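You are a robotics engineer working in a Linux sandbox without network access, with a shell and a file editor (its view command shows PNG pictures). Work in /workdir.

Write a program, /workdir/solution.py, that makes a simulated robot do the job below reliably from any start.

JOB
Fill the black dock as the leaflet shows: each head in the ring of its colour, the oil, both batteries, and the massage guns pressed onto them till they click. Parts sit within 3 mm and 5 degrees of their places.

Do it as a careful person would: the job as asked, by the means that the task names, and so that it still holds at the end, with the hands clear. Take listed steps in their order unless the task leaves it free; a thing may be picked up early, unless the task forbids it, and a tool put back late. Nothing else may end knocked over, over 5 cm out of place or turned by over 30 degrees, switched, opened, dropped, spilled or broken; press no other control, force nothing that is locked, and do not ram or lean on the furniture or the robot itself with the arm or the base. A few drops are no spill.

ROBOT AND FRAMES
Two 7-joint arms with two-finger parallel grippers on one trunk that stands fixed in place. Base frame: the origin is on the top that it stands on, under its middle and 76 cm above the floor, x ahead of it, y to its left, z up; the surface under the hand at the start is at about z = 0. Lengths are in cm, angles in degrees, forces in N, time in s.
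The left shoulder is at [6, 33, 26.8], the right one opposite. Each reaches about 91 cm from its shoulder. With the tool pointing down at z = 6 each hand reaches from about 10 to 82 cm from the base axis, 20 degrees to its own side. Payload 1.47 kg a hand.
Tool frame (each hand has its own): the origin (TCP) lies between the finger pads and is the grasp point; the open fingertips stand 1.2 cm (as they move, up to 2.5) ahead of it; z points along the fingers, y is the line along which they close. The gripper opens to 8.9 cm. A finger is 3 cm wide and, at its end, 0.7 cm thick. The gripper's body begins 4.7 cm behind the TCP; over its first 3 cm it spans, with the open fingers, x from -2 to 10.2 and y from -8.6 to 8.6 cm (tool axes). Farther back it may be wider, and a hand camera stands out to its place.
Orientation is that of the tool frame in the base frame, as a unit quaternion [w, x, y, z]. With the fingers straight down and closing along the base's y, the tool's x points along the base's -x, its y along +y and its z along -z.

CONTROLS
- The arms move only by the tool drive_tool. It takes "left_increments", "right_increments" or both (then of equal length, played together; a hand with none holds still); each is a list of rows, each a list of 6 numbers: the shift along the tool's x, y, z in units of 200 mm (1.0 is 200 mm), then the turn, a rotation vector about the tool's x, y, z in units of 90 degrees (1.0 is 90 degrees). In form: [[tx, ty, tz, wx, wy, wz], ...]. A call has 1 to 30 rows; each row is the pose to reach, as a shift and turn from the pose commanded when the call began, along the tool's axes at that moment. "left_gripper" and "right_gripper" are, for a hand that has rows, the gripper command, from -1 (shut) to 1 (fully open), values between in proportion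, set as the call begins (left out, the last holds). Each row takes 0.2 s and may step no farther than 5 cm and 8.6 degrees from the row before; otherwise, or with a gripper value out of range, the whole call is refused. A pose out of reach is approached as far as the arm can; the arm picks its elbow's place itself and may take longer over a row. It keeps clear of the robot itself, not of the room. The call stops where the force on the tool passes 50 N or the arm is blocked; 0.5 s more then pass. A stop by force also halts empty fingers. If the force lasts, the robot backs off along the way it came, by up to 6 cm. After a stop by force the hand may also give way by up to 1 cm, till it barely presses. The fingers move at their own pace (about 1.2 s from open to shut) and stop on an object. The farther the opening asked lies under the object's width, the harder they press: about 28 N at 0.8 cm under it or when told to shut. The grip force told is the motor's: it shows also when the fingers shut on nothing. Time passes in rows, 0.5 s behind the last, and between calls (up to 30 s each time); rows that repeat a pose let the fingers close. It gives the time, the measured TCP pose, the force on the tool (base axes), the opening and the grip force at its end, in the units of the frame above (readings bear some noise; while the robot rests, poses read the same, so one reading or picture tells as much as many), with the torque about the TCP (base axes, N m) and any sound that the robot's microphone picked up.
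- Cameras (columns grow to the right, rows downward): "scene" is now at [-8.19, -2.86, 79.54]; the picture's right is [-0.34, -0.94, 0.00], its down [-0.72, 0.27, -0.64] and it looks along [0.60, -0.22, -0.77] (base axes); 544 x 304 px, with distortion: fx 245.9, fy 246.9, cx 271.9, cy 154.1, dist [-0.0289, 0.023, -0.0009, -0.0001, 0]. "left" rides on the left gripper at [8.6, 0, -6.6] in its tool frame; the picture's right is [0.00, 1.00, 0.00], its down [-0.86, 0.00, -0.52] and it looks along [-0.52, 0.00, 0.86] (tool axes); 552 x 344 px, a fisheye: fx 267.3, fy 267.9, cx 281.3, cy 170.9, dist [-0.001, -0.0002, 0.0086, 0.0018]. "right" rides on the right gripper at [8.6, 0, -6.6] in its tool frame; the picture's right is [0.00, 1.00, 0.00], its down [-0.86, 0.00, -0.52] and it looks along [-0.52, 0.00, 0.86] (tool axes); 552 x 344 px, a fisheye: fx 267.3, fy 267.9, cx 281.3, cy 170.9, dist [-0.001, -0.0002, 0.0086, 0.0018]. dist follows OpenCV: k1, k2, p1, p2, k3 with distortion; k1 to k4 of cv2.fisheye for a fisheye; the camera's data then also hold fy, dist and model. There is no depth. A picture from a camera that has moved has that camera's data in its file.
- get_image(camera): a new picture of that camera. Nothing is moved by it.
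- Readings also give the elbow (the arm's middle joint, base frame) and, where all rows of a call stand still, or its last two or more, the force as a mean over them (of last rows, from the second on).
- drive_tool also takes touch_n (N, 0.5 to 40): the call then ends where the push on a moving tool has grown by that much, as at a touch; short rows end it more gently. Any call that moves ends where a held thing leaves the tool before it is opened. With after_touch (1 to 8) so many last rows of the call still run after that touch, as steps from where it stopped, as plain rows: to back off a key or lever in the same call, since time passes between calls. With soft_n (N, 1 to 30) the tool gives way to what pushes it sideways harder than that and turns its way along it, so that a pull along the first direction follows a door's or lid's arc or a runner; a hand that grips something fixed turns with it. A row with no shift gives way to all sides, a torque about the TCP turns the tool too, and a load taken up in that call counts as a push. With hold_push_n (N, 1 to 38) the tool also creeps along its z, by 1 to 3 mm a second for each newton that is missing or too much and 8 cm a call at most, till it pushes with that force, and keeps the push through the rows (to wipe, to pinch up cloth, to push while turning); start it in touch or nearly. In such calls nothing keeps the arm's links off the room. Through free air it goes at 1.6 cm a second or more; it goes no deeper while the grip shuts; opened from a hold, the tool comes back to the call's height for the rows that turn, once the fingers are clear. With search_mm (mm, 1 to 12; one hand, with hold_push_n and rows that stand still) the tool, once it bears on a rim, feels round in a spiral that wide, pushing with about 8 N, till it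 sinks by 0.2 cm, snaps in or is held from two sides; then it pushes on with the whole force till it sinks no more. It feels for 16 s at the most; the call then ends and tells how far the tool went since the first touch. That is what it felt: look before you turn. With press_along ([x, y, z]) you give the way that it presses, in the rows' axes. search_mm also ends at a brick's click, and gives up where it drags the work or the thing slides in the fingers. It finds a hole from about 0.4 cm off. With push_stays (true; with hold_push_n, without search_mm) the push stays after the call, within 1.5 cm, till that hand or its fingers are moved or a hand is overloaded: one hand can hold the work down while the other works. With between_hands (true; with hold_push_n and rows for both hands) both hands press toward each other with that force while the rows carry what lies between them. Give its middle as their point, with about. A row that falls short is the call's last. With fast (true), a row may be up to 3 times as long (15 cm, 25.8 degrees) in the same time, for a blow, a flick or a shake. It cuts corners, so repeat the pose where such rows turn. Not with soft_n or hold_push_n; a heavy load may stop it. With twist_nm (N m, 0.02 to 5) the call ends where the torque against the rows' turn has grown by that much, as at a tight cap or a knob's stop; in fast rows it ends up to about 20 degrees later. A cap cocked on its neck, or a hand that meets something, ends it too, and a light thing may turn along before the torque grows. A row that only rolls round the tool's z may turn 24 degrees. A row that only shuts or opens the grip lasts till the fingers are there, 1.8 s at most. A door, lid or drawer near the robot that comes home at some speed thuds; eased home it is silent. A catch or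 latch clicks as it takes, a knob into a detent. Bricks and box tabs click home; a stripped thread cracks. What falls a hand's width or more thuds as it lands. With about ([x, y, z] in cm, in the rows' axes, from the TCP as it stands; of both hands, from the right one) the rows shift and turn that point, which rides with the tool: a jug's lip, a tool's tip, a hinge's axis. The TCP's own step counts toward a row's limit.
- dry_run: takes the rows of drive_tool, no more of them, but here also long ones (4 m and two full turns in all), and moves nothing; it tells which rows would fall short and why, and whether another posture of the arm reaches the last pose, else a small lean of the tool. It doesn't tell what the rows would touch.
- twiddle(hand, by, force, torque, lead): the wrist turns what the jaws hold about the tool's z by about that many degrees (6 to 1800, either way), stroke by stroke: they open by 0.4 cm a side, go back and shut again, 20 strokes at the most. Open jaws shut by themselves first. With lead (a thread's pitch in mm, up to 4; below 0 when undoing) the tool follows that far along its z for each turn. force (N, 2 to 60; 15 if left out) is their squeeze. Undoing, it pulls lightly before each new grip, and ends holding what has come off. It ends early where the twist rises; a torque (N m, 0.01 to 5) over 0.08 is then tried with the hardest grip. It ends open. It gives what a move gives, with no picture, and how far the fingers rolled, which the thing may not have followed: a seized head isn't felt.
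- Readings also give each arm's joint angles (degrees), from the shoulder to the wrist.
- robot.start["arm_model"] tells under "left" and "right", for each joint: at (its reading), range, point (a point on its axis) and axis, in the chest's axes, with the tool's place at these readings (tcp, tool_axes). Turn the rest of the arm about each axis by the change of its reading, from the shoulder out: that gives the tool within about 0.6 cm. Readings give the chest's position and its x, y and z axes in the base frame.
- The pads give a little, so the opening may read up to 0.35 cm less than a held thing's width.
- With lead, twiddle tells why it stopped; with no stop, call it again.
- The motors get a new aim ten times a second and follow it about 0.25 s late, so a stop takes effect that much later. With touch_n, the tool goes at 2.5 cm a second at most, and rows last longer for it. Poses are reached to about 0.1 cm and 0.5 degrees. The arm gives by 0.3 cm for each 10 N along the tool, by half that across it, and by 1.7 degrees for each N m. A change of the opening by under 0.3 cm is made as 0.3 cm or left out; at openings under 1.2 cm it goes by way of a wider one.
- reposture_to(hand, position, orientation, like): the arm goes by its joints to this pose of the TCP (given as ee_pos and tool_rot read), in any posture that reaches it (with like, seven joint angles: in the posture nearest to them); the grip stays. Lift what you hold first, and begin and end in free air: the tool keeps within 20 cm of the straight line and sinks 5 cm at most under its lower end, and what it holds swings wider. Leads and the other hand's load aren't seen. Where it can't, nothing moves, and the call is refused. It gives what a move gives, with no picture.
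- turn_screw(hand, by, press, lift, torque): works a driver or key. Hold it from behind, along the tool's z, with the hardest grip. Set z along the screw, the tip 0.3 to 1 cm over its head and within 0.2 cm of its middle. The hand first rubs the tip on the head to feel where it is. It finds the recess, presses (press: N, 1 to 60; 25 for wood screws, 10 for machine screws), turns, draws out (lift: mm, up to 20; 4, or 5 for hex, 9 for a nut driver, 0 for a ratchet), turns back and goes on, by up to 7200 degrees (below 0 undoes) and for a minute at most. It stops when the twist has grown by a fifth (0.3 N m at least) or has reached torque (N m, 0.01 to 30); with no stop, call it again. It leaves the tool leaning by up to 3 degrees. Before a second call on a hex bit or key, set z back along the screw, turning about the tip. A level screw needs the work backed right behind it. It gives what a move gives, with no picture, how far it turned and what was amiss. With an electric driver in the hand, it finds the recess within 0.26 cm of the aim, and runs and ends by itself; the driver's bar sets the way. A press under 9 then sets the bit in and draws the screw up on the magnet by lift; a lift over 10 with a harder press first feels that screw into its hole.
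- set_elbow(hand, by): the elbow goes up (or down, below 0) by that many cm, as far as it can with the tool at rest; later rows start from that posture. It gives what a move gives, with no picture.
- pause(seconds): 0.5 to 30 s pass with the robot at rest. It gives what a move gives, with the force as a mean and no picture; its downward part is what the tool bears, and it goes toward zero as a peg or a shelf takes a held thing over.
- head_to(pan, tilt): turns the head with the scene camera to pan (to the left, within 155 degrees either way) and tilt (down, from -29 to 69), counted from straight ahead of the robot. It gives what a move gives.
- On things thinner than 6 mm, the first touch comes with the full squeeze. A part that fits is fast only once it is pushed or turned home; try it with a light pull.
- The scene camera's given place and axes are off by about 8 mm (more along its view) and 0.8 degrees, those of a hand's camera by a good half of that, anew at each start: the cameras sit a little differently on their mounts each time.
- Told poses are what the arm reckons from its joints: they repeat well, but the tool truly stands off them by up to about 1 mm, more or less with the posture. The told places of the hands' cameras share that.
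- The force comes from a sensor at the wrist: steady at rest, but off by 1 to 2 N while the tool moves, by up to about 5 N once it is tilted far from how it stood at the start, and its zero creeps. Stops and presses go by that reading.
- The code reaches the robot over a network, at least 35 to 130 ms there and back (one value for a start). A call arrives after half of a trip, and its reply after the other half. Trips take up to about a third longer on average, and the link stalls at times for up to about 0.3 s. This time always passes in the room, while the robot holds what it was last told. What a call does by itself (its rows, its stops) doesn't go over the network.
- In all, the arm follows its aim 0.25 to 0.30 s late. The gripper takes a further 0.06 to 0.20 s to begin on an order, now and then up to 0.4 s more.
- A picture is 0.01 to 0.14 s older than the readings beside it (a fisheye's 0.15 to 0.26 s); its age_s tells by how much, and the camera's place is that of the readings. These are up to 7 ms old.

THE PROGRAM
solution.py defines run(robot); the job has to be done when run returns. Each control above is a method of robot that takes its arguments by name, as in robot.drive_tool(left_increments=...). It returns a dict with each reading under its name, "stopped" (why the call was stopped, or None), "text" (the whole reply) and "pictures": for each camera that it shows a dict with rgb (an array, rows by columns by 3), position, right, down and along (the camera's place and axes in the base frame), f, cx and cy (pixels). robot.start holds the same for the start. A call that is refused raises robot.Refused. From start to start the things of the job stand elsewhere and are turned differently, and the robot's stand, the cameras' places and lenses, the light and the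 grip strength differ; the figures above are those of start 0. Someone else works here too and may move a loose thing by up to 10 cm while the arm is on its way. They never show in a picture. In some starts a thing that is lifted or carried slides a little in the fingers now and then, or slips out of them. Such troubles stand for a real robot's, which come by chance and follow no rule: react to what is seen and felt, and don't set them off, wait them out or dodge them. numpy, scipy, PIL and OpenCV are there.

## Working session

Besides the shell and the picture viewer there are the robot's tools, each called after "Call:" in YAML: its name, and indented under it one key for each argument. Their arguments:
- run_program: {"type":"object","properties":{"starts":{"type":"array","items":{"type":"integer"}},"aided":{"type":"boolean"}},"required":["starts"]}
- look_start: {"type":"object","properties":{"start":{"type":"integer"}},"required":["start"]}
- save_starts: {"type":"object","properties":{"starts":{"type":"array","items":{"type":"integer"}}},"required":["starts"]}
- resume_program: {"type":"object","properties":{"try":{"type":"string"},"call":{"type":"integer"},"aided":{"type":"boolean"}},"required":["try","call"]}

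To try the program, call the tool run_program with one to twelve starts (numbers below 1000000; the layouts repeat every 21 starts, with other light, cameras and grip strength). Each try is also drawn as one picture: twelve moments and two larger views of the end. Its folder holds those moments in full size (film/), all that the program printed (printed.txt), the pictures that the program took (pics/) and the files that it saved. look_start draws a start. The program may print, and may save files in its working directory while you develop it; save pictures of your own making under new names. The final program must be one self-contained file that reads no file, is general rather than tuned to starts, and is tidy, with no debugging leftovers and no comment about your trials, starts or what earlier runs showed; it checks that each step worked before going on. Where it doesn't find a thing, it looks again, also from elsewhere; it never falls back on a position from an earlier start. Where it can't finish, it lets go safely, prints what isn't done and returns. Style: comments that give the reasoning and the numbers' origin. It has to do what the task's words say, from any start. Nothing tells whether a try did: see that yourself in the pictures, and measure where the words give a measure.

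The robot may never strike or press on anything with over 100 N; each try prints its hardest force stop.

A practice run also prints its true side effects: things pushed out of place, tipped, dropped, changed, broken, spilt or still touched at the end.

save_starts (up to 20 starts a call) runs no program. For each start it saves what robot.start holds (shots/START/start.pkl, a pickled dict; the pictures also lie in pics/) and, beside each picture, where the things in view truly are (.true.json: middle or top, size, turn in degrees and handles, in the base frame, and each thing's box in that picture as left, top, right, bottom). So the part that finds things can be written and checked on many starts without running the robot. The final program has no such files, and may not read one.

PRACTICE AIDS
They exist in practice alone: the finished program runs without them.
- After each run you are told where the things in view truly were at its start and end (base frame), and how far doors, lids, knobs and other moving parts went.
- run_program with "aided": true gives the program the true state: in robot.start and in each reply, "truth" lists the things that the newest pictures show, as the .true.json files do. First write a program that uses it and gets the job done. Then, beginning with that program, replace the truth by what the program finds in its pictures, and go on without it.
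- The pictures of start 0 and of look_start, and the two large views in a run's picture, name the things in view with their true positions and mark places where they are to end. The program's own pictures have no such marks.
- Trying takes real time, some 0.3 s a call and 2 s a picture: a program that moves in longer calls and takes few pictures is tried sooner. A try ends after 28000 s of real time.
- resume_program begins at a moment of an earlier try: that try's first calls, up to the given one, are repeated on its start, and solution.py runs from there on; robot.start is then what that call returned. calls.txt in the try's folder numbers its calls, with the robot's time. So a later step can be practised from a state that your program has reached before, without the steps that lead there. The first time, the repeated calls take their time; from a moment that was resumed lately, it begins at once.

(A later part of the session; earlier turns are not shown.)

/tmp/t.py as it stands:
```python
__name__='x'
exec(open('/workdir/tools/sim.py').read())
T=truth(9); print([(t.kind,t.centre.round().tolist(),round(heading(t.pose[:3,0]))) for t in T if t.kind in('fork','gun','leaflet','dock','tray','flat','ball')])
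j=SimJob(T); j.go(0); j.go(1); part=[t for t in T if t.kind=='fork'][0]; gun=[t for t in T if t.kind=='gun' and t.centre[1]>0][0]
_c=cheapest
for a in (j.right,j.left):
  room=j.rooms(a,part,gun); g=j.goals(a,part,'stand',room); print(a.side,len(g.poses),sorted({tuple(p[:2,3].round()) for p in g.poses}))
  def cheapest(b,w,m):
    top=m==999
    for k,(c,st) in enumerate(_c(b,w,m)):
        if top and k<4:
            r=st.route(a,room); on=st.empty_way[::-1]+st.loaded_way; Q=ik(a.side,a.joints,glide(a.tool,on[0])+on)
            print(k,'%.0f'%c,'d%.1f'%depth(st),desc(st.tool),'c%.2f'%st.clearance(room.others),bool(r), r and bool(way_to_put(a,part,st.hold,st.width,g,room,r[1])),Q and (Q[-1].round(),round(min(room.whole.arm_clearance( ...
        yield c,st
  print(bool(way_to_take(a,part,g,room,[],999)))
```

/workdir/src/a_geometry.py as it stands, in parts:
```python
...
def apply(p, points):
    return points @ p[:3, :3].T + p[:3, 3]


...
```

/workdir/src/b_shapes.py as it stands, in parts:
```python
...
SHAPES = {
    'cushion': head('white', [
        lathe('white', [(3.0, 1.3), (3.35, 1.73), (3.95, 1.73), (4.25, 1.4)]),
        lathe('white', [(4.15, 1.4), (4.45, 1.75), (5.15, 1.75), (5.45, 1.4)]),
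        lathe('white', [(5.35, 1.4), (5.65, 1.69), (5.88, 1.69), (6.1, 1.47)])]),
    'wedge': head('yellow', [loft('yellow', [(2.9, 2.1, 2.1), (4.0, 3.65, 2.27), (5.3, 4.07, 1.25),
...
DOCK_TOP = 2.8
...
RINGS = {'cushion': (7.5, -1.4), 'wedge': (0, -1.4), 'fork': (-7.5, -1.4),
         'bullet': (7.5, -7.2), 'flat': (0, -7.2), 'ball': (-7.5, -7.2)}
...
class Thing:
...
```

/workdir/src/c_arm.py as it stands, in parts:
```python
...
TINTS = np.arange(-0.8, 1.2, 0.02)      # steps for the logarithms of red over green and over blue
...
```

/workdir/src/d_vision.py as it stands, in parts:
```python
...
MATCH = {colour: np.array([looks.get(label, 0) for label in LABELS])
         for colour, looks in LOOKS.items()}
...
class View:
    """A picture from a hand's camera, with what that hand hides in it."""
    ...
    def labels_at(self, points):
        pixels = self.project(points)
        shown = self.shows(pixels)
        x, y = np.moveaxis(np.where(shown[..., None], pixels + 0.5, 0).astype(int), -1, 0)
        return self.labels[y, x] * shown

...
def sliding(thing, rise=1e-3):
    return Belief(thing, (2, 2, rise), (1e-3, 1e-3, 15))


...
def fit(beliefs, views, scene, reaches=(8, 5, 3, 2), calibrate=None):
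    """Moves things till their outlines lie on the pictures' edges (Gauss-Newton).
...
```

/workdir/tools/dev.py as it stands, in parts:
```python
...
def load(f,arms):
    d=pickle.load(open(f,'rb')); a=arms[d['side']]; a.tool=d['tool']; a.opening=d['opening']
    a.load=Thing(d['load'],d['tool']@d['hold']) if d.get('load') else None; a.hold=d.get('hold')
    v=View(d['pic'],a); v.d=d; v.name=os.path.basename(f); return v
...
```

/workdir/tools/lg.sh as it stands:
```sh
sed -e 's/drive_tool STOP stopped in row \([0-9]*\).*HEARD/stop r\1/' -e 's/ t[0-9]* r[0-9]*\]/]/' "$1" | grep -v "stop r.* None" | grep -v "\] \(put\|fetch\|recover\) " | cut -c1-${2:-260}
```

```bash
cd /workdir && cat > tools/t_rings.py <<'E'
exec(open('/workdir/tools/dev.py').read())
seen={}
for d in sorted(glob.glob('/workdir/runs/0[12]*_start*')):
    s=int(d.split('start')[1]); 
    if s%21 in seen: continue
    fs=sorted(glob.glob(d+'/p_00[1-6].pkl'))
    best=None
    for f in fs:
        D=pickle.load(open(f,'rb'))
        if 'things' not in D: continue
        dk=[t for t in D['things'] if t[0]=='dock']
        if not dk: continue
        class A: pass
        a=A(); a.tool=D['tool']; a.tints=np.zeros((len(TINTS)-1,)*2); a.opening=D['opening']; a.load=None; a.mount=D['mount']
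        v=View(D['pic'],a); t=Thing('dock',dk[0][1]); fit([sliding(t,1)],[v],[])
        r=[]
        for k,xy in RINGS.items():
            an=np.radians(np.arange(0,360,15)); p=apply(t.pose,np.c_[xy[0]+1.35*np.cos(an),xy[1]+1.35*np.sin(an),np.full(24,DOCK_TOP)])
            l=v.labels_at(p); r.append(np.mean(MATCH[SHAPES[k].key][l]))
        if best is None or min(r)>min(best): best=r
    if best: seen[s%21]=1; print(s%21,s,np.round(best,2))
print(sorted(set(range(21))-set(seen)))
E
OMP_NUM_THREADS=1 python tools/t_rings.py
```

```text
8 8 [1. 1. 1. 1. 1. 1.]
0 0 [1. 1. 1. 1. 1. 1.]
14 14 [1. 1. 1. 1. 1. 1.]
16 16 [1. 1. 1. 1. 1. 1.]
2 2 [1. 1. 1. 1. 1. 1.]
5 5 [1. 1. 1. 1. 1. 1.]
9 9 [1. 1. 1. 1. 1. 1.]
13 13 [1. 1. 1. 1. 1. 1.]
3 3 [0. 0. 0. 0. 0. 0.]
6 6 [1. 1. 1. 1. 1. 1.]
1 22 [1. 1. 1. 1. 1. 1.]
4 25 [1. 1. 1. 1. 1. 1.]
7 28 [1. 1. 1. 1. 1. 1.]
20 41 [1. 1. 1. 1. 1. 1.]
10 31 [1. 1. 1. 1. 1. 1.]
11 32 [1. 1. 1. 1. 1. 1.]
12 33 [1. 1. 1. 1. 1. 1.]
15 36 [1. 1. 1. 1. 1. 1.]
17 38 [1. 1. 1. 1. 1. 1.]
19 40 [1. 1. 1. 1. 1. 1.]
18 60 [1. 1. 1. 1. 1. 1.]
[]
```

```bash
cd /workdir && sed -e "s#runs/0\[12\]\*_start\*#runs/021_start24#" tools/t_rings.py > /tmp/t.py && OMP_NUM_THREADS=1 python /tmp/t.py | head -1; ls -d runs/*start3
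```

```text
3 24 [1. 1. 1. 1. 1. 1.]
runs/017_start3
runs/018_start3
runs/019_start3
```

Call:
run_program:
  starts: [85,87,88,89,91,92,102,103]
  aided: true

```text
start 85: the program ran to its end; ended at 1052 s after 437 calls; force stops 0; side effects: none; picture: runs/027_start85/film.png
truly, at the start (base frame, cm): massage gun dock middle [53.4, -21.0, 1.4], turned 81.0 degrees; ball massage head middle [64.7, 2.2, 3.9], turned 95.0 degrees; flat massage head middle [63.2, 18.1, 3.0], turned 95.0 degrees; bullet massage head middle [66.3, -43.0, 3.8], turned 92.0 degrees; fork massage head middle [64.0, 10.2, 3.6], turned 95.0 degrees; wedge massage head middle [66.9, -59.0, 3.6], turned 92.0 degrees; cushion massage head middle [66.3, -53.6, 3.5], turned 92.0 degrees; massage oil bottle middle [57.5, -40.7, 5.4], turned 92.0 degrees; gun battery middle [58.3, -61.7, 4.1], turned 92.0 degrees; gun battery middle [54.4, 19.7, 4.1], turned 95.0 degrees; massage gun middle [57.9, -51.2, 6.0], turned -178.0 degrees; massage gun middle [53.1, 3.7, 6.0], turned -100.0 degrees; left massage gun parts tray middle [61.9, -51.1, 1.0], turned 92.0 degrees; massage gun dock leaflet middle [26.5, -14.6, 13.3], turned 96.0 degrees; right massage gun parts tray middle [59.3, 9.7, 1.0], turned 95.0 degrees; tee shirt middle [16.4, -51.0, 2.2], its own corners (two of the hem, then the upper outer ends) [[-9.1, -39.6, 0.3], [-9.0, -55.9, 0.9], [25.4, -60.5, 3.5], [26.5, -40.3, 4.6]], the middle of its top edge [38.5, -51.4, 0.8], 34% lying open
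truly, at the end (base frame, cm): massage gun dock middle [53.4, -21.0, 1.4], turned 81.0 degrees; ball massage head middle [59.3, -29.5, 4.3], turned 79.0 degrees; flat massage head middle [60.5, -22.2, 3.4], turned 37.0 degrees; bullet massage head middle [61.7, -14.8, 4.2], turned 118.0 degrees; fork massage head middle [53.6, -28.6, 4.0], turned 80.0 degrees; wedge massage head middle [54.8, -21.2, 4.0], turned 81.0 degrees; cushion massage head middle [56.0, -13.9, 3.9], turned 160.0 degrees; massage oil bottle middle [47.5, -20.0, 5.8], turned -152.0 degrees; gun battery middle [48.7, -12.7, 4.5], turned 81.0 degrees; gun battery middle [46.3, -27.4, 4.5], turned 81.0 degrees; massage gun middle [46.8, -27.5, 11.9], turned 81.0 degrees; massage gun middle [49.2, -12.8, 11.9], turned 81.0 degrees; table box left latch middle [36.3, 37.7, 11.9], turned to 148.0 degrees (shut 0.0, open 150.0); storage box middle [36.0, 55.0, 8.0], turned 91.0 degrees; green t-shirt middle [58.7, 53.0, 3.0], its own corners (two of the hem, then the upper outer ends) [[66.4, 50.9, 0.2], [59.8, 55.9, 0.5], [59.9, 61.6, 0.1], [64.2, 44.1, 0.1]], the middle of its top edge [48.8, 55.5, 0.9], 18% lying open; left massage gun parts tray middle [61.9, -51.1, 1.0], turned 92.0 degrees
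truly, parts that move: table box left latch turns from 0 (shut) to 150 (open) degrees: 148 at the start, 148 to 148 on the way, 148 at the end
The dock is filled and both guns have clicked.
[c437 t1052 r1169] end

start 87: the program ran to its end; ended at 1136 s after 474 calls; force stops 0; side effects: none; picture: runs/027_start87/film.png
truly, at the start (base frame, cm): massage gun dock middle [62.0, -22.1, 1.4], turned 91.0 degrees; ball massage head middle [66.1, -1.6, 3.9], turned 92.0 degrees; flat massage head middle [65.6, 14.4, 3.0], turned 92.0 degrees; bullet massage head middle [66.1, -42.4, 3.8], turned 95.0 degrees; fork massage head middle [64.0, 4.9, 3.6], turned -152.0 degrees; wedge massage head middle [67.6, -58.4, 3.6], turned 95.0 degrees; cushion massage head middle [66.8, -50.4, 3.5], turned 95.0 degrees; massage oil bottle middle [57.2, -40.6, 5.4], turned 95.0 degrees; gun battery middle [59.1, -61.6, 4.1], turned 95.0 degrees; gun battery middle [56.9, 16.6, 4.1], turned 92.0 degrees; massage gun middle [58.2, -51.1, 6.0], turned -175.0 degrees; massage gun middle [57.2, 6.1, 6.0], turned 2.0 degrees; sports vest middle [18.0, -80.7, 3.7], its own corners (two of the hem, then the upper outer ends) [[38.6, -84.7, 0.2], [-4.3, -78.4, 0.9], [8.7, -81.5, 4.1], [31.2, -84.8, 4.0]], the middle of its top edge [20.4, -82.1, 7.2], 30% lying open; shorts middle [16.1, -70.9, 1.0], its own corners (two of the hem, then the upper outer ends) [[42.3, -80.6, 0.2], [37.3, -57.5, 0.2], [-9.2, -63.8, 1.4], [-3.7, -83.6, 0.2]], the middle of its top edge [-7.2, -72.0, 0.6], 49% lying open; right massage gun parts tray middle [61.2, 6.3, 1.0], turned 92.0 degrees; massage gun dock leaflet middle [29.1, -7.4, 13.3], turned 84.0 degrees
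truly, at the end (base frame, cm): massage gun dock middle [62.0, -22.1, 1.4], turned 91.0 degrees; ball massage head middle [69.5, -29.4, 4.3], turned 60.0 degrees; flat massage head middle [69.2, -21.8, 3.4], turned 106.0 degrees; bullet massage head middle [69.0, -14.3, 4.2], turned 114.0 degrees; fork massage head middle [63.6, -29.5, 4.0], turned -89.0 degrees; wedge massage head middle [63.5, -22.1, 4.0], turned 91.0 degrees; cushion massage head middle [63.3, -14.5, 3.9], turned -14.0 degrees; massage oil bottle middle [56.0, -22.2, 5.8], turned 103.0 degrees; gun battery middle [55.9, -14.8, 4.5], turned -89.0 degrees; gun battery middle [56.2, -29.8, 4.5], turned 91.0 degrees; massage gun middle [56.4, -14.7, 11.9], turned 92.0 degrees; massage gun middle [56.7, -29.8, 11.9], turned 91.0 degrees; table box left latch middle [36.3, 37.7, 11.9], turned to 148.0 degrees (shut 0.0, open 150.0); storage box middle [36.0, 55.0, 8.0], turned 91.0 degrees; green t-shirt middle [58.7, 53.0, 3.0], its own corners (two of the hem, then the upper outer ends) [[66.4, 50.9, 0.2], [59.8, 55.9, 0.5], [59.9, 61.6, 0.1], [64.2, 44.1, 0.1]], the middle of its top edge [48.8, 55.5, 0.9], 18% lying open; left massage gun parts tray middle [62.2, -50.8, 1.0], turned 95.0 degrees
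truly, parts that move: table box left latch turns from 0 (shut) to 150 (open) degrees: 148 at the start, 148 to 148 on the way, 148 at the end
The dock is filled and both guns have clicked.
[c474 t1136 r1296] end

start 88: the program ran to its end; ended at 1079 s after 416 calls; force stops 0; side effects: none; picture: runs/027_start88/film.png
truly, at the start (base frame, cm): massage gun dock middle [55.4, -18.3, 1.4], turned -1.0 degrees; ball massage head middle [66.7, -0.3, 3.9], turned 90.0 degrees; flat massage head middle [66.7, 15.7, 3.0], turned 90.0 degrees; bullet massage head middle [66.2, -39.4, 3.8], turned 92.0 degrees; fork massage head middle [63.9, 9.4, 3.6], turned 112.0 degrees; wedge massage head middle [66.8, -55.4, 3.6], turned 92.0 degrees; cushion massage head middle [65.9, -50.0, 3.5], turned -166.0 degrees; massage oil bottle middle [57.4, -37.1, 5.4], turned 92.0 degrees; gun battery middle [58.2, -58.1, 4.1], turned 92.0 degrees; gun battery middle [58.0, 18.1, 4.1], turned 90.0 degrees; massage gun middle [57.8, -47.6, 6.0], turned -178.0 degrees; massage gun middle [58.0, 7.6, 6.0], turned 0.0 degrees; right massage gun parts tray middle [62.0, 7.7, 1.0], turned 90.0 degrees; massage gun dock leaflet middle [24.0, -12.0, 13.3], turned 93.0 degrees; left massage gun parts tray middle [61.8, -47.6, 1.0], turned 92.0 degrees; table box left latch middle [36.3, 37.7, 11.9], turned to 148.0 degrees (shut 0.0, open 150.0)
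truly, at the end (base frame, cm): massage gun dock middle [55.4, -18.3, 1.4], turned -1.0 degrees; ball massage head middle [47.7, -25.4, 4.3], turned -135.0 degrees; flat massage head middle [55.3, -25.5, 3.4], turned -2.0 degrees; bullet massage head middle [62.8, -25.7, 4.2], turned -31.0 degrees; fork massage head middle [47.9, -19.7, 4.0], turned 0.0 degrees; wedge massage head middle [55.4, -19.8, 4.0], turned 179.0 degrees; cushion massage head middle [62.9, -19.9, 3.9], turned -114.0 degrees; massage oil bottle middle [55.4, -12.3, 5.8], turned -97.0 degrees; gun battery middle [63.0, -12.4, 4.5], turned 179.0 degrees; gun battery middle [47.9, -12.3, 4.5], turned -1.0 degrees; massage gun middle [47.9, -12.8, 11.9], turned -1.0 degrees; massage gun middle [62.9, -12.9, 11.9], turned -1.0 degrees; table box left latch middle [36.3, 37.7, 11.9], turned to 148.0 degrees (shut 0.0, open 150.0); storage box middle [36.0, 55.0, 8.0], turned 91.0 degrees; green t-shirt middle [58.7, 53.0, 3.0], its own corners (two of the hem, then the upper outer ends) [[66.4, 50.9, 0.2], [59.8, 55.9, 0.5], [59.9, 61.6, 0.1], [64.2, 44.1, 0.1]], the middle of its top edge [48.8, 55.5, 0.9], 18% lying open; left massage gun parts tray middle [61.7, -47.6, 1.0], turned 92.0 degrees
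truly, parts that move: table box left latch turns from 0 (shut) to 150 (open) degrees: 148 at the start, 148 to 148 on the way, 148 at the end
The dock is filled and both guns have clicked.
[c416 t1079 r1250] end

start 89: the program ran to its end; ended at 1016 s after 414 calls; force stops 0; side effects: none; picture: runs/027_start89/film.png
truly, at the start (base frame, cm): massage gun dock middle [59.1, -26.5, 1.4], turned 85.0 degrees; ball massage head middle [68.1, -4.4, 3.9], turned 93.0 degrees; flat massage head middle [67.2, 11.6, 3.0], turned 93.0 degrees; bullet massage head middle [65.0, -47.2, 3.8], turned 98.0 degrees; fork massage head middle [65.9, 1.8, 3.6], turned -100.0 degrees; wedge massage head middle [67.1, -63.0, 3.6], turned 98.0 degrees; cushion massage head middle [66.0, -55.1, 3.5], turned 98.0 degrees; massage oil bottle middle [56.0, -45.7, 5.4], turned 98.0 degrees; gun battery middle [58.8, -66.6, 4.1], turned 98.0 degrees; gun battery middle [58.3, 13.5, 4.1], turned 93.0 degrees; massage gun middle [57.4, -56.1, 6.0], turned -172.0 degrees; massage gun middle [57.2, -0.9, 6.0], turned 85.0 degrees; shorts middle [16.1, -75.9, 1.0], its own corners (two of the hem, then the upper outer ends) [[42.3, -85.6, 0.2], [37.3, -62.5, 0.2], [-9.2, -68.8, 1.4], [-3.7, -88.6, 0.2]], the middle of its top edge [-7.2, -77.0, 0.6], 49% lying open; massage gun dock leaflet middle [31.3, -15.3, 13.3], turned 77.0 degrees; sports vest middle [18.0, -85.7, 3.7], its own corners (two of the hem, then the upper outer ends) [[38.6, -89.7, 0.2], [-4.3, -83.4, 0.9], [8.7, -86.5, 4.1], [31.2, -89.8, 4.0]], the middle of its top edge [20.4, -87.1, 7.2], 30% lying open; tee shirt middle [16.4, -56.0, 2.2], its own corners (two of the hem, then the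 upper outer ends) [[-9.1, -44.6, 0.3], [-9.0, -60.9, 0.9], [25.4, -65.5, 3.5], [26.5, -45.3, 4.6]], the middle of its top edge [38.5, -56.4, 0.8], 34% lying open
truly, at the end (base frame, cm): massage gun dock middle [59.0, -26.7, 1.4], turned 86.0 degrees; ball massage head middle [65.6, -34.7, 4.3], turned 58.0 degrees; flat massage head middle [66.2, -27.2, 3.4], turned 68.0 degrees; bullet massage head middle [66.8, -19.9, 4.2], turned 115.0 degrees; fork massage head middle [59.8, -34.4, 4.0], turned -95.0 degrees; wedge massage head middle [60.5, -26.9, 4.0], turned 85.0 degrees; cushion massage head middle [61.1, -19.3, 3.9], turned 132.0 degrees; massage oil bottle middle [53.0, -26.3, 5.8], turned -178.0 degrees; gun battery middle [53.6, -18.7, 4.5], turned 86.0 degrees; gun battery middle [52.5, -33.8, 4.5], turned 86.0 degrees; massage gun middle [53.0, -33.9, 11.9], turned 85.0 degrees; massage gun middle [54.1, -18.8, 11.9], turned 85.0 degrees; table box left latch middle [36.3, 32.7, 11.9], turned to 148.0 degrees (shut 0.0, open 150.0); storage box middle [36.0, 50.0, 8.0], turned 91.0 degrees; green t-shirt middle [58.7, 48.0, 3.0], its own corners (two of the hem, then the upper outer ends) [[66.4, 45.9, 0.2], [59.8, 50.9, 0.5], [59.9, 56.6, 0.1], [64.2, 39.1, 0.1]], the middle of its top edge [48.8, 50.5, 0.9], 18% lying open; left massage gun parts tray middle [61.4, -55.7, 1.0], turned 98.0 degrees
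truly, parts that move: table box left latch turns from 0 (shut) to 150 (open) degrees: 148 at the start, 148 to 148 on the way, 148 at the end; table box right latch turns from 0 (shut) to 150 (open) degrees: 148 at the start, 148 to 148 on the way, 148 at the end
Looking again: stopped in row 5 (right hand): the held thing left the tool; the commanded pose is now the measured one
The dock is filled and both guns have clicked.
[c414 t1016 r1136] end

start 91: the program ran to its end; ended at 1049 s after 432 calls; force stops 0; side effects: none; picture: runs/027_start91/film.png
truly, at the start (base frame, cm): massage gun dock middle [56.1, -19.4, 1.4], turned 90.0 degrees; ball massage head middle [66.7, -0.3, 3.9], turned 90.0 degrees; flat massage head middle [66.7, 15.7, 3.0], turned 90.0 degrees; bullet massage head middle [65.9, -42.0, 3.8], turned 98.0 degrees; fork massage head middle [67.1, 10.0, 3.6], turned 9.0 degrees; wedge massage head middle [68.0, -57.9, 3.6], turned 98.0 degrees; cushion massage head middle [67.0, -50.0, 3.5], turned 98.0 degrees; massage oil bottle middle [57.0, -40.6, 5.4], turned 98.0 degrees; gun battery middle [59.7, -61.4, 4.1], turned 98.0 degrees; gun battery middle [58.0, 18.1, 4.1], turned 90.0 degrees; massage gun middle [58.4, -51.0, 6.0], turned -172.0 degrees; massage gun middle [58.0, 7.6, 6.0], turned 0.0 degrees; right massage gun parts tray middle [62.0, 7.7, 1.0], turned 90.0 degrees; sports vest middle [18.0, -80.7, 3.7], its own corners (two of the hem, then the upper outer ends) [[38.6, -84.7, 0.2], [-4.3, -78.4, 0.9], [8.7, -81.5, 4.1], [31.2, -84.8, 4.0]], the middle of its top edge [20.4, -82.1, 7.2], 30% lying open; shorts middle [16.1, -70.9, 1.0], its own corners (two of the hem, then the upper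 outer ends) [[42.3, -80.6, 0.2], [37.3, -57.5, 0.2], [-9.2, -63.8, 1.4], [-3.7, -83.6, 0.2]], the middle of its top edge [-7.2, -72.0, 0.6], 49% lying open; tee shirt middle [16.4, -51.0, 2.2], its own corners (two of the hem, then the upper outer ends) [[-9.1, -39.6, 0.3], [-9.0, -55.9, 0.9], [25.4, -60.5, 3.5], [26.5, -40.3, 4.6]], the middle of its top edge [38.5, -51.4, 0.8], 34% lying open
truly, at the end (base frame, cm): massage gun dock middle [56.1, -19.2, 1.4], turned 90.0 degrees; ball massage head middle [63.2, -26.8, 4.3], turned 68.0 degrees; flat massage head middle [63.3, -19.2, 3.4], turned 16.0 degrees; bullet massage head middle [63.3, -11.8, 4.2], turned -45.0 degrees; fork massage head middle [57.4, -26.7, 4.0], turned 90.0 degrees; wedge massage head middle [57.4, -19.3, 4.0], turned 90.0 degrees; cushion massage head middle [57.5, -11.8, 3.9], turned 125.0 degrees; massage oil bottle middle [50.1, -19.1, 5.8], turned -173.0 degrees; gun battery middle [50.1, -11.7, 4.5], turned -90.0 degrees; gun battery middle [50.0, -26.7, 4.5], turned 90.0 degrees; massage gun middle [50.5, -26.7, 11.9], turned 89.0 degrees; massage gun middle [50.6, -11.7, 11.9], turned 90.0 degrees; table box left latch middle [36.3, 37.7, 11.9], turned to 148.0 degrees (shut 0.0, open 150.0); storage box middle [36.0, 55.0, 8.0], turned 91.0 degrees; green t-shirt middle [58.7, 53.0, 3.0], its own corners (two of the hem, then the upper outer ends) [[66.4, 50.9, 0.2], [59.8, 55.9, 0.5], [59.9, 61.6, 0.1], [64.2, 44.1, 0.1]], the middle of its top edge [48.8, 55.5, 0.9], 18% lying open; left massage gun parts tray middle [62.3, -50.6, 1.0], turned 98.0 degrees
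truly, parts that move: table box left latch turns from 0 (shut) to 150 (open) degrees: 148 at the start, 148 to 148 on the way, 148 at the end
The dock is filled and both guns have clicked.
[c432 t1049 r1167] end

start 92: the program ran to its end; ended at 1026 s after 430 calls; force stops 0; side effects: none; picture: runs/027_start92/film.png
truly, at the start (base frame, cm): massage gun dock middle [55.3, -21.8, 1.4], turned 12.0 degrees; ball massage head middle [67.1, -1.1, 3.9], turned 94.0 degrees; flat massage head middle [65.8, 14.9, 3.0], turned 94.0 degrees; bullet massage head middle [66.5, -43.8, 3.8], turned 93.0 degrees; fork massage head middle [66.4, 6.9, 3.6], turned 94.0 degrees; wedge massage head middle [67.4, -59.8, 3.6], turned 93.0 degrees; cushion massage head middle [66.0, -49.4, 3.5], turned 117.0 degrees; massage oil bottle middle [57.7, -41.7, 5.4], turned 93.0 degrees; gun battery middle [58.8, -62.7, 4.1], turned 93.0 degrees; gun battery middle [57.0, 16.6, 4.1], turned 94.0 degrees; massage gun middle [58.2, -52.2, 6.0], turned -177.0 degrees; massage gun middle [57.8, 6.1, 6.0], turned 4.0 degrees; table box left latch middle [36.3, 37.7, 11.9], turned to 148.0 degrees (shut 0.0, open 150.0); storage box middle [36.0, 55.0, 8.0], turned 91.0 degrees; green t-shirt middle [58.7, 53.0, 3.0], its own corners (two of the hem, then the upper outer ends) [[66.4, 50.9, 0.2], [59.8, 55.9, 0.5], [59.9, 61.6, 0.1], [64.2, 44.1, 0.1]], the middle of its top edge [48.8, 55.5, 0.9], 18% lying open; table box right latch middle [35.7, 72.3, 11.9], turned to 148.0 degrees (shut 0.0, open 150.0)
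truly, at the end (base frame, cm): massage gun dock middle [55.5, -21.7, 1.4], turned 11.0 degrees; ball massage head middle [49.5, -30.2, 4.3], turned 70.0 degrees; flat massage head middle [56.9, -28.8, 3.4], turned 138.0 degrees; bullet massage head middle [64.3, -27.5, 4.2], turned 74.0 degrees; fork massage head middle [48.5, -24.5, 4.0], turned 11.0 degrees; wedge massage head middle [55.8, -23.1, 4.0], turned -169.0 degrees; cushion massage head middle [63.2, -21.8, 3.9], turned -155.0 degrees; massage oil bottle middle [54.5, -15.8, 5.8], turned 166.0 degrees; gun battery middle [47.0, -17.2, 4.5], turned 11.0 degrees; gun battery middle [61.7, -14.4, 4.5], turned -170.0 degrees; massage gun middle [47.1, -17.7, 11.9], turned 11.0 degrees; massage gun middle [61.8, -14.9, 11.9], turned 10.0 degrees; table box left latch middle [36.3, 37.7, 11.9], turned to 148.0 degrees (shut 0.0, open 150.0); storage box middle [36.0, 55.0, 8.0], turned 91.0 degrees; green t-shirt middle [58.7, 53.0, 3.0], its own corners (two of the hem, then the upper outer ends) [[66.4, 50.9, 0.2], [59.8, 55.9, 0.5], [59.9, 61.6, 0.1], [64.2, 44.1, 0.1]], the middle of its top edge [48.8, 55.5, 0.9], 18% lying open; left massage gun parts tray middle [62.2, -52.1, 1.0], turned 93.0 degrees
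truly, parts that move: table box left latch turns from 0 (shut) to 150 (open) degrees: 148 at the start, 148 to 148 on the way, 148 at the end; table box right latch turns from 0 (shut) to 150 (open) degrees: 148 at the start, 148 to 148 on the way, 148 at the end
Looking again: no way to press a gun
Looking again: no way to press a gun
The dock is filled and both guns have clicked.
[c430 t1026 r1103] end

start 102: the program ran to its end; ended at 836 s after 333 calls; force stops 0; side effects: none; picture: runs/027_start102/film.png
truly, at the start (base frame, cm): massage gun dock middle [58.0, -20.5, 1.4], turned -5.0 degrees; ball massage head middle [66.1, -0.7, 3.9], turned 92.0 degrees; flat massage head middle [65.5, 15.3, 3.0], turned 92.0 degrees; bullet massage head middle [66.3, -41.3, 3.8], turned 83.0 degrees; fork massage head middle [65.8, 7.3, 3.6], turned 92.0 degrees; wedge massage head middle [64.3, -57.1, 3.6], turned 83.0 degrees; cushion massage head middle [64.1, -51.3, 3.5], turned -27.0 degrees; massage oil bottle middle [58.0, -37.6, 5.4], turned 83.0 degrees; gun battery middle [55.4, -58.4, 4.1], turned 83.0 degrees; gun battery middle [56.7, 17.3, 4.1], turned 92.0 degrees; massage gun middle [55.3, -44.4, 6.0], turned -96.0 degrees; massage gun middle [57.1, 6.9, 6.0], turned 2.0 degrees; massage gun dock leaflet middle [26.5, -14.8, 13.3], turned 100.0 degrees; right massage gun parts tray middle [61.1, 7.1, 1.0], turned 92.0 degrees; left massage gun parts tray middle [60.7, -48.6, 1.0], turned 83.0 degrees; table box left latch middle [36.3, 37.7, 11.9], turned to 148.0 degrees (shut 0.0, open 150.0)
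truly, at the end (base frame, cm): massage gun dock middle [58.0, -20.5, 1.4], turned -5.0 degrees; ball massage head middle [49.9, -26.9, 4.3], turned 40.0 degrees; flat massage head middle [57.4, -27.7, 3.4], turned 113.0 degrees; bullet massage head middle [64.8, -28.3, 4.2], turned 135.0 degrees; fork massage head middle [50.3, -21.2, 4.0], turned 174.0 degrees; wedge massage head middle [57.9, -21.9, 4.0], turned 175.0 degrees; cushion massage head middle [65.4, -22.6, 3.9], turned 29.0 degrees; massage oil bottle middle [58.6, -14.5, 5.8], turned 36.0 degrees; gun battery middle [66.0, -15.3, 4.5], turned 175.0 degrees; gun battery middle [51.1, -13.9, 4.5], turned -5.0 degrees; massage gun middle [51.0, -14.4, 11.9], turned -5.0 degrees; massage gun middle [65.9, -15.8, 11.9], turned -6.0 degrees; table box left latch middle [36.3, 37.7, 11.9], turned to 148.0 degrees (shut 0.0, open 150.0); storage box middle [36.0, 55.0, 8.0], turned 91.0 degrees; left massage gun parts tray middle [60.7, -48.6, 1.0], turned 83.0 degrees; green t-shirt middle [58.7, 53.0, 3.0], its own corners (two of the hem, then the upper outer ends) [[66.4, 50.9, 0.2], [59.8, 55.9, 0.5], [59.9, 61.6, 0.1], [64.2, 44.1, 0.1]], the middle of its top edge [48.8, 55.5, 0.9], 18% lying open
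truly, parts that move: table box left latch turns from 0 (shut) to 150 (open) degrees: 148 at the start, 148 to 148 on the way, 148 at the end
The dock is filled and both guns have clicked.
[c333 t836 r930] end

start 103: the program ran to its end; ended at 1595 s after 676 calls; force stops 0; side effects: none; picture: runs/027_start103/film.png
truly, at the start (base frame, cm): massage gun dock middle [57.9, -25.6, 1.4], turned 89.0 degrees; ball massage head middle [65.7, -5.9, 3.9], turned 88.0 degrees; flat massage head middle [66.2, 10.1, 3.0], turned 88.0 degrees; bullet massage head middle [66.4, -45.6, 3.8], turned 93.0 degrees; fork massage head middle [64.2, 0.6, 3.6], turned -166.0 degrees; wedge massage head middle [67.4, -61.5, 3.6], turned 93.0 degrees; cushion massage head middle [66.9, -53.6, 3.5], turned 93.0 degrees; massage oil bottle middle [57.6, -43.5, 5.4], turned 93.0 degrees; gun battery middle [58.8, -64.5, 4.1], turned 93.0 degrees; gun battery middle [57.6, 12.8, 4.1], turned 88.0 degrees; massage gun middle [58.2, -54.0, 6.0], turned -177.0 degrees; massage gun middle [57.3, 2.3, 6.0], turned -2.0 degrees; right massage gun parts tray middle [61.3, 2.3, 1.0], turned 88.0 degrees; table box left latch middle [36.3, 32.7, 11.9], turned to 148.0 degrees (shut 0.0, open 150.0); massage gun dock leaflet middle [23.0, -18.3, 13.3], turned 88.0 degrees; left massage gun parts tray middle [62.2, -53.8, 1.0], turned 93.0 degrees
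truly, at the end (base frame, cm): massage gun dock middle [58.0, -25.6, 1.4], turned 89.0 degrees; ball massage head middle [65.0, -33.2, 4.3], turned -2.0 degrees; flat massage head middle [65.1, -25.7, 3.4], turned 66.0 degrees; bullet massage head middle [65.4, -18.3, 4.2], turned 118.0 degrees; fork massage head middle [42.0, 12.0, 1.1], turned 30.0 degrees; wedge massage head middle [59.3, -25.5, 4.0], turned 88.0 degrees; cushion massage head middle [59.6, -18.1, 3.9], turned -32.0 degrees; massage oil bottle middle [52.0, -25.4, 5.8], turned 153.0 degrees; gun battery middle [52.1, -17.9, 4.5], turned -91.0 degrees; gun battery middle [51.8, -32.9, 4.5], turned 89.0 degrees; massage gun middle [52.3, -32.9, 11.9], turned 89.0 degrees; massage gun middle [52.6, -17.9, 11.9], turned 89.0 degrees; table box left latch middle [36.3, 32.7, 11.9], turned to 148.0 degrees (shut 0.0, open 150.0); storage box middle [36.0, 50.0, 8.0], turned 91.0 degrees; green t-shirt middle [58.7, 48.0, 3.0], its own corners (two of the hem, then the upper outer ends) [[66.4, 45.9, 0.2], [59.8, 50.9, 0.5], [59.9, 56.6, 0.1], [64.2, 39.1, 0.1]], the middle of its top edge [48.8, 50.5, 0.9], 18% lying open; left massage gun parts tray middle [62.2, -53.8, 1.0], turned 93.0 degrees
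truly, parts that move: table box left latch turns from 0 (shut) to 150 (open) degrees: 148 at the start, 148 to 148 on the way, 148 at the end
Not done: fork
[c676 t1595 r1592] end
```

```bash
cd /workdir && sh tools/lg.sh runs/027_start103/log.txt 210 | awk 'NR>28' | head -120
```

```text
[c40] take r cushion [ 67.5 -52.2   6.2] y-116 l30 c1.60 q[ 24.  43.  23.  62. -11.  76. -71.]
[c43]  check [12] oil 0.75/1 d0.06 a0.6  | battery 0.93/1 d0.12 a2.0  | gun 0.87/1 d0.03 a0.2  | bullet 0.89/1 d0.06 a1.9  | wedge 0.79/1 d0.07 a0.8  | cushion 0.61/1 d0.08 a1.1 err[-0.02  0.11 -0.05] y0 t0/0 |
[c45]  feel left 0.01 F [-0.8  0.1  1.4] off [-0.06 -0.01  0.03]
[c49]  hold 13 cushion ['0.50', '0.50', '0.54', '0.49', '0.39'] d [-0.    0.05 -0.01] rot [-0. -0.  0.] w3.48 err[0.04 0.08 0.01] y0 t0/1
[c53]  hold 14 cushion ['0.63', '0.63', '0.68', '0.49', '0.66'] d [-0.23  0.09  0.12] rot [-0. -0.  0.] w3.43 err[-0.14  0.02 -0.16] y-0 t90/90
[c53]  check [14] battery 0.77/1 d0.25 a2.8  | gun 0.96/1 d0.14 a0.1 
[c53] lower r cushion [ 46.1 -53.3   3.5] y90 l60 c0.95 SPOT q[ 20.  21. -24. 136. -74.  54. 149.]
[c55]  feel left 0.61 F [-1.2  0.   2.3] off [0.03 0.03 0.61]
[c59]  check [15] battery 0.78/1 d0.07 a1.2  | gun 0.88/1 d0.07 a0.2  | cushion 0.78/1 d0.43 a1.3 err[-0.09 -0.13 -0.26] y0 t90/90
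[c59] go_home r 
[c63] take r cushion [ 45.8 -53.3   3. ] y89 l60 c0.37 q[-19.  -6.  -1. 102.   0.  84. -20.]
[c67]  check [16] battery 0.81/1 d0.05 a0.1  | gun 0.89/1 d0.04 a0.1  | cushion 0.81/1 d0.04 a0.3 err[-0.08 -0.17 -0.27] y-0 t90/90
[c69]  feel left 0.04 F [-1.1  0.   2. ] off [-0.04  0.03  0.02]
[c73]  hold 17 cushion ['0.61', '0.61', '0.70', '0.47', '0.71'] d [-0.07  0.1   0.01] rot [-0.  0.  0.] w3.41 err[-0.06 -0.15 -0.31] y-0 t89/90
[c76]  hold 18 cushion ['0.39', '0.39', '0.41', '0.42', '0.44'] d [ 0.08 -0.02  0.06] rot [-0.  0.  0.] w3.41 err[-0.18  0.14 -0.21] y-0 t0/0
[c76]  check [18] dock 0.88/1 d0.05 a0.0 err[0.01 0.01 0.02] y-0 t0/0 | ball 0.92/1 d0.07 a0.7 
[c76] lower r cushion [ 60.6 -19.2   6.7] y134 l30 c0.87 q[-29.  51.  49.  82. -11.  77.  63.]
[c78]  feel left 2.61 F [ 0.2  0.4 -0.3] off [ 0.02 -0.02  2.61]
[c79]    SEARCH time: 230.2 left_ee_pos: [44.97, 40.02, 36.01] left_tool_rot: [0.001, 1.0, 0.0, -0.001] left_wrist_force: [-0.2, 0.0, 0.1] left_mean force: [-0.2, 0.04, 0.06] left_wrist_torque: [-0.01, -0.03, 0
[c83]  check [19] dock 0.84/1 d0.03 a0.1 err[ 0.01 -0.02  0.02] y-0 t0/0 | ball 0.89/1 d0.01 a0.3  | cushion 0.70/1 d0.11 a0.1 err[-0.08 -0.   -0.14] y-0 t0/0
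[c84]    elbow [-26.  54.  46.  71. -10.  84.  60.] [-8. 46. 15. 70. 13. 85. 48.]
[c84] take r wedge [ 67.3 -61.5   6. ] y-176 l0 c1.60 q[-8. 46. 15. 70. 13. 85. 48.]
[c87]  check [20] battery 0.81/1 d0.18 a2.9  | bullet 0.93/1 d0.05 a0.6  | wedge 0.90/1 d0.06 a0.7 err[-0.08 -0.08 -0.02] y1 t0/0 | tray 0.67/1 d0.25 a0.0 
[c89]  feel left 0.11 F [ 0.1  0.1 -0.2] off [0.03 0.04 0.11]
[c93]  hold 21 wedge ['0.83', '0.83', '0.46', '0.83', '0.44'] d [-0.03  0.02  0.11] rot [-0. -0.  0.] w4.16 err[-0.01  0.02  0.07] y-0 t1/1
[c96]  hold 22 wedge ['0.89', '0.89', '0.53', '0.89', '0.46'] d [-0.01 -0.01  0.01] rot [ 0. -0. -0.] w4.16 err[-0.06  0.03  0.03] y1 t0/0
[c96]  check [22] dock 0.84/1 d0.03 a0.0 err[-0.01  0.01  0.02] y-0 t0/0 | oil 0.81/1 d0.13 a0.5  | cushion 0.81/1 d0.08 a0.8 
[c96] lower r wedge [ 59.3 -25.6   6.5] y179 l0 c0.87 q[-10.  23.  20. 110. -10.  49.  16.]
[c98]  feel left 0.82 F [0.2 0.  0.6] off [0.06 0.06 0.82]
[c102]  check [23] dock 0.84/1 d0.03 a0.0 err[0.02 0.02 0.02] y-0 t0/0 | cushion 0.90/1 d0.10 a0.2  | wedge 0.90/1 d0.07 a1.1 err[ 0.01 -0.06  0.02] y-0 t0/0
[c102] take r fork [64.7 -1.3  6.7] y104 l45 c0.40 q[-10.  20.  20. 109.  -8.  53.  15.]
[c106]  check [24] battery 0.64/1 d0.17 a1.2  | gun 0.74/1 d0.05 a0.1  | ball 0.96/1 d0.07 a0.8  | flat 0.52/1 d0.08 a0.1  | tray 0.75/1 d0.59 a0.2 
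[c108]  feel left 0.06 F [ 0.4  0.1 -0.5] off [ 0.02 -0.02  0.06]
[c112]  hold 25 fork ['0.78', '0.78', '0.76', '0.78', '0.75'] d [0.06 0.09 0.08] rot [-0. -0. -0.] w4.36 err[-0.02  0.02  0.03] y-0 t0/0
[c116]  hold 26 fork ['0.88', '0.88', '0.90', '0.87', '0.87'] d [-0.21 -0.03  0.02] rot [-0. -0.  0.] w4.36 err[-0.06  0.05 -0.15] y0 t95/95
[c116]  check [26] battery 0.90/1 d0.16 a1.9 
[c116] lower r fork [39.2 13.7  3. ] y150 l50 c0.33 SPOT q[ 62.  41.  12.  95. -60.  74. 135.]
[c118]  feel left 0.54 F [-0.2 -0.2  0.9] off [-0.01  0.11  0.54]
[c122]  check [27] fork 0.92/1 d0.17 a0.9 err[-0.03  0.03 -0.19] y0 t96/97
[c122] go_home r 
[c126] take r fork [40.5 12.8  2.7] y150 l6 c0.17 q[-19.  -6.  -1. 102.  -0.  84. -19.]
[c130]  check [28] fork 0.92/1 d0.06 a0.6 err[-0.07  0.08 -0.17] y0 t96/97
[c132]  feel left -0.10 F [0.3 0.3 0.1] off [ 0.09 -0.08 -0.09]
[c136]  hold 29 fork ['0.87', '0.87', '0.87', '0.88', '0.88'] d [-0.01 -0.01 -0.15] rot [ 0.  0. -0.] w4.31 err[-0.05  0.02  0.01] y-1 t97/97
[c137]    elbow [ 23.  37.  38. 101. -36.  53. 108.] [ 40.  32.  17. 103. -21.  48.  99.]
[c141]  hold 30 fork ['0.92', '0.92', '0.86', '0.91', '0.86'] d [ 0.   -0.06  0.06] rot [ 0.  0. -0.] w4.31 err[-0.01 -0.05 -0.03] y-1 t95/95
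[c141]  check [30] 
[c141] lower r fork [34.9 10.7  2.7] y-60 l5 c0.29 SPOT q[  7.  33.  51. 117. -31.  43. -44.]
[c143]  feel left 0.65 F [ 0.  -0.1  0.7] off [-0.04  0.03  0.65]
[c147]  check [31] fork 0.93/1 d0.22 a1.3 err[-0.05 -0.05 -0.23] y-0 t96/97
[c148]    elbow [  4.  30.  55. 116. -27.  46. -47.] [ 18.  23.  38. 117. -13.  43. -56.]
[c148] go_home r 
[c149]    elbow [ 18.  23.  38. 117. -13.  43. -56.] [ 34.  19.  21. 118.  -3.  42. -63.]
[c153] take r fork [34.8 10.6  2.6] y-59 l6 c0.12 q[-18.  -6.  -1. 102.  -0.  84. -20.]
[c157]  check [32] fork 0.92/1 d0.05 a0.7 err[-0.05 -0.05 -0.19] y-1 t97/97
[c159]  feel left 0.01 F [ 0.3  0.4 -0.3] off [-0.03 -0.05  0.  ]
[c163]  hold 33 fork ['0.77', '0.76', '0.92', '0.78', '0.92'] d [ 0.05  0.08 -0.04] rot [-0.5 -0.6  1.3] w4.31 err[-0.02 -0.   -0.08] y0 t96/96
[c164]    elbow [ 25.  25.  30. 118. -10.  38. -59.] [ 43.  22.  12. 118.   3.  38. -68.]
[c167]  hold 34 fork ['0.92', '0.92', '0.92', '0.91', '0.92'] d [ 0.01 -0.04  0.03] rot [0. 0. 0.] w4.31 err[-0.06 -0.03 -0.14] y0 t95/95
[c167]  check [34] battery 0.75/1 d0.15 a0.8 
[c167] lower r fork [42.9 10.6  2.8] y-59 l6 c0.32 SPOT q[ 39.  30.  10. 105.   1.  44. -74.]
[c169]  feel left 0.64 F [0.4 0.5 0.3] off [0.04 0.03 0.63]
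[c173]  check [35] battery 0.77/1 d0.01 a0.2  | fork 0.92/1 d0.16 a1.6 err[-0.08 -0.07 -0.18] y0 t97/97
[c173] go_home r 
[c177] take r fork [42.9 10.6  2.6] y-60 l7 c0.15 q[-18.  -6.  -1. 102.  -0.  84. -19.]
[c181]  check [36] battery 0.81/1 d0.01 a0.0  | fork 0.89/1 d0.01 a0.3 err[-0.09 -0.06 -0.19] y0 t97/97
[c183]  feel left 0.06 F [ 0.7  0.  -0.1] off [-0.02 -0.1   0.05]
[c187]  hold 37 fork ['0.88', '0.88', '0.91', '0.91', '0.90'] d [0.05 0.02 0.03] rot [-0. -0.  0.] w4.31 err[-0.01 -0.1  -0.08] y1 t97/97
[c188]    elbow [ 23.  33.  28. 105. -12.  44. -65.] [ 33.  31.  16. 106.  -2.  43. -71.]
[c191]  hold 38 fork ['0.89', '0.89', '0.93', '0.89', '0.93'] d [ 0.01  0.04 -0.05] rot [-0. -0.  0.] w4.31 err[-0.02 -0.04 -0.01] y1 t95/95
[c191]  check [38] 
[c191] lower r fork [34.8 10.5  2.8] y-60 l5 c0.34 SPOT q[ 38.  22.  18. 118.  -4.  38. -63.]
[c193]  feel left 0.71 F [ 0.2 -0.1  0.5] off [0.07 0.03 0.71]
[c197]  check [39] fork 0.94/1 d0.13 a2.3 err[-0.07 -0.08 -0.15] y-0 t97/97
[c197] go_home r 
[c201] take r fork [34.8 10.6  2.7] y-61 l7 c0.16 q[-17.  -6.  -2. 102.  -0.  84. -20.]
[c205]  check [40] fork 0.92/1 d0.06 a0.4 err[-0.04 -0.08 -0.2 ] y-0 t97/97
[c207]  feel left 0.03 F [ 0.2 -0.2 -0.1] off [ 0.03 -0.02  0.02]
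[c211]  hold 41 fork ['0.89', '0.89', '0.92', '0.91', '0.91'] d [ 0.08  0.03 -0.06] rot [-0. -0.  0.] w4.31 err[-0.06 -0.04 -0.17] y1 t97/97
[c212]    elbow [ 27.  24.  29. 119.  -9.  37. -58.] [ 43.  22.  12. 119.   3.  37. -67.]
[c215]  hold 42 fork ['0.92', '0.92', '0.94', '0.92', '0.94'] d [ 0.02 -0.01 -0.  ] rot [-0.  0.  0.] w4.31 err[ 0.01 -0.02 -0.13] y1 t95/96
[c215]  check [42] battery 0.77/1 d0.04 a0.3 
[c215] lower r fork [42.8 10.5  2.8] y-60 l5 c0.30 SPOT q[ 39.  30.  10. 106.   0.  44. -72.]
[c218]  feel left 0.65 F [ 0.2 -0.5  0.6] off [0.06 0.01 0.65]
[c222]  check [43] battery 0.78/1 d0.02 a0.3  | fork 0.92/1 d0.18 a1.5 err[-0.04 -0.06 -0.2 ] y-1 t96/97
[c222] go_home r 
[c226] take r fork [42.9 10.6  2.6] y-61 l6 c0.14 q[-18.  -6.  -2. 102.   0.  84. -20.]
[c230]  check [44] battery 0.81/1 d0.02 a0.0  | fork 0.94/1 d0.02 a0.4 err[-0.05 -0.07 -0.21] y-1 t97/97
[c232]  feel left -0.07 F [ 0.1 -0.2  0.2] off [-0.06 -0.04 -0.07]
[c236]  hold 45 fork ['0.91', '0.91', '0.92', '0.91', '0.92'] d [ 0.04 -0.   -0.14] rot [ 0. -0. -0.] w4.31 err[ 0.   -0.03  0.01] y-1 t97/97
[c237]    elbow [ 22.  33.  29. 106. -12.  44. -64.] [ 33.  31.  17. 106.  -3.  43. -70.]
[c240]  hold 46 fork ['0.91', '0.91', '0.92', '0.92', '0.92'] d [-0.03  0.01 -0.  ] rot [-0. -0.  0.] w4.31 err[-0.06 -0.05 -0.08] y0 t95/95
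[c240]  check [46] 
[c240] lower r fork [34.8 10.6  2.7] y-60 l5 c0.23 SPOT q[ 37.  23.  19. 118.  -4.  38. -63.]
[c242]  feel left 0.68 F [0.6 0.1 0.3] off [0.05 0.09 0.68]
[c246]  check [47] fork 0.92/1 d0.16 a1.5 err[-0.08 -0.06 -0.18] y-0 t96/97
[c246] go_home r 
[c250] take r fork [34.8 10.6  2.6] y-60 l6 c0.16 q[-16.  -6.  -4. 102.  -0.  84. -20.]
[c254]  check [48] fork 0.92/1 d0.05 a0.2 err[-0.06 -0.06 -0.22] y-0 t97/97
[c256]  feel left 0.04 F [0.2 0.4 0. ] off [-0.05 -0.02  0.04]
[c260]  hold 49 fork ['0.88', '0.88', '0.89', '0.86', '0.89'] d [ 0.04  0.03 -0.09] rot [-0. -0.  0.] w4.31 err[-0.08 -0.04 -0.09] y1 t97/96
[c261]    elbow [ 26.  25.  29. 118.  -9.  38. -60.] [ 43.  22.  12. 118.   2.  38. -67.]
[c264]  hold 50 fork ['0.85', '0.85', '0.89', '0.86', '0.89'] d [-0.02 -0.   -0.01] rot [-0. -0.  0.] w4.31 err[-0.02 -0.01 -0.03] y1 t95/95
[c264]  check [50] battery 0.81/1 d0.03 a0.4 
[c264] lower r fork [42.8 10.6  2.7] y-60 l5 c0.28 SPOT q[ 39.  30.  10. 106.  -0.  44. -72.]
[c266]  feel left 0.68 F [-0.3  0.3  0.7] off [ 0.01 -0.08  0.68]
[c270]  check [51] battery 0.81/1 d0.02 a0.3  | fork 0.95/1 d0.18 a2.1 err[-0.07 -0.01 -0.17] y-0 t97/97
[c270] go_home r 
[c274] take r fork [42.8 10.4  2.7] y-61 l7 c0.16 q[-19.  -6.  -1. 102.   0.  84. -20.]
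[c278]  check [52] battery 0.81/1 d0.02 a0.1  | fork 0.95/1 d0.05 a0.4 err[-0.05 -0.02 -0.21] y-0 t96/97
[c280]  feel left -0.00 F [ 0.2  0.4 -0.2] off [-0.01 -0.05 -0.01]
[c284]  hold 53 fork ['0.89', '0.90', '0.92', '0.89', '0.92'] d [ 0.02  0.04 -0.09] rot [-0.  0.  0.] w4.31 err[-0.04 -0.07 -0.03] y1 t96/97
[c285]    elbow [ 24.  32.  27. 106. -11.  44. -64.] [ 34.  30.  16. 106.  -2.  43. -70.]
[c288]  hold 54 fork ['0.88', '0.88', '0.90', '0.88', '0.90'] d [ 0.02 -0.03 -0.02] rot [-0. -0.  0.] w4.31 err[-0.08 -0.07 -0.08] y0 t95/95
[c288]  check [54] 
[c288] lower r fork [34.8 10.6  2.7] y-60 l5 c0.26 SPOT q[ 38.  22.  18. 118.  -3.  39. -63.]
[c290]  feel left 0.70 F [-0.3  0.6  0.6] off [ 0.09 -0.03  0.7 ]
[c294]  check [55] fork 0.89/1 d0.18 a1.9 err[-0.11 -0.02 -0.18] y1 t97/97
[c294] go_home r 
[c298] take r fork [34.9 10.5  2.6] y-61 l7 c0.13 q[-18.  -6.  -1. 102.   0.  84. -20.]
```

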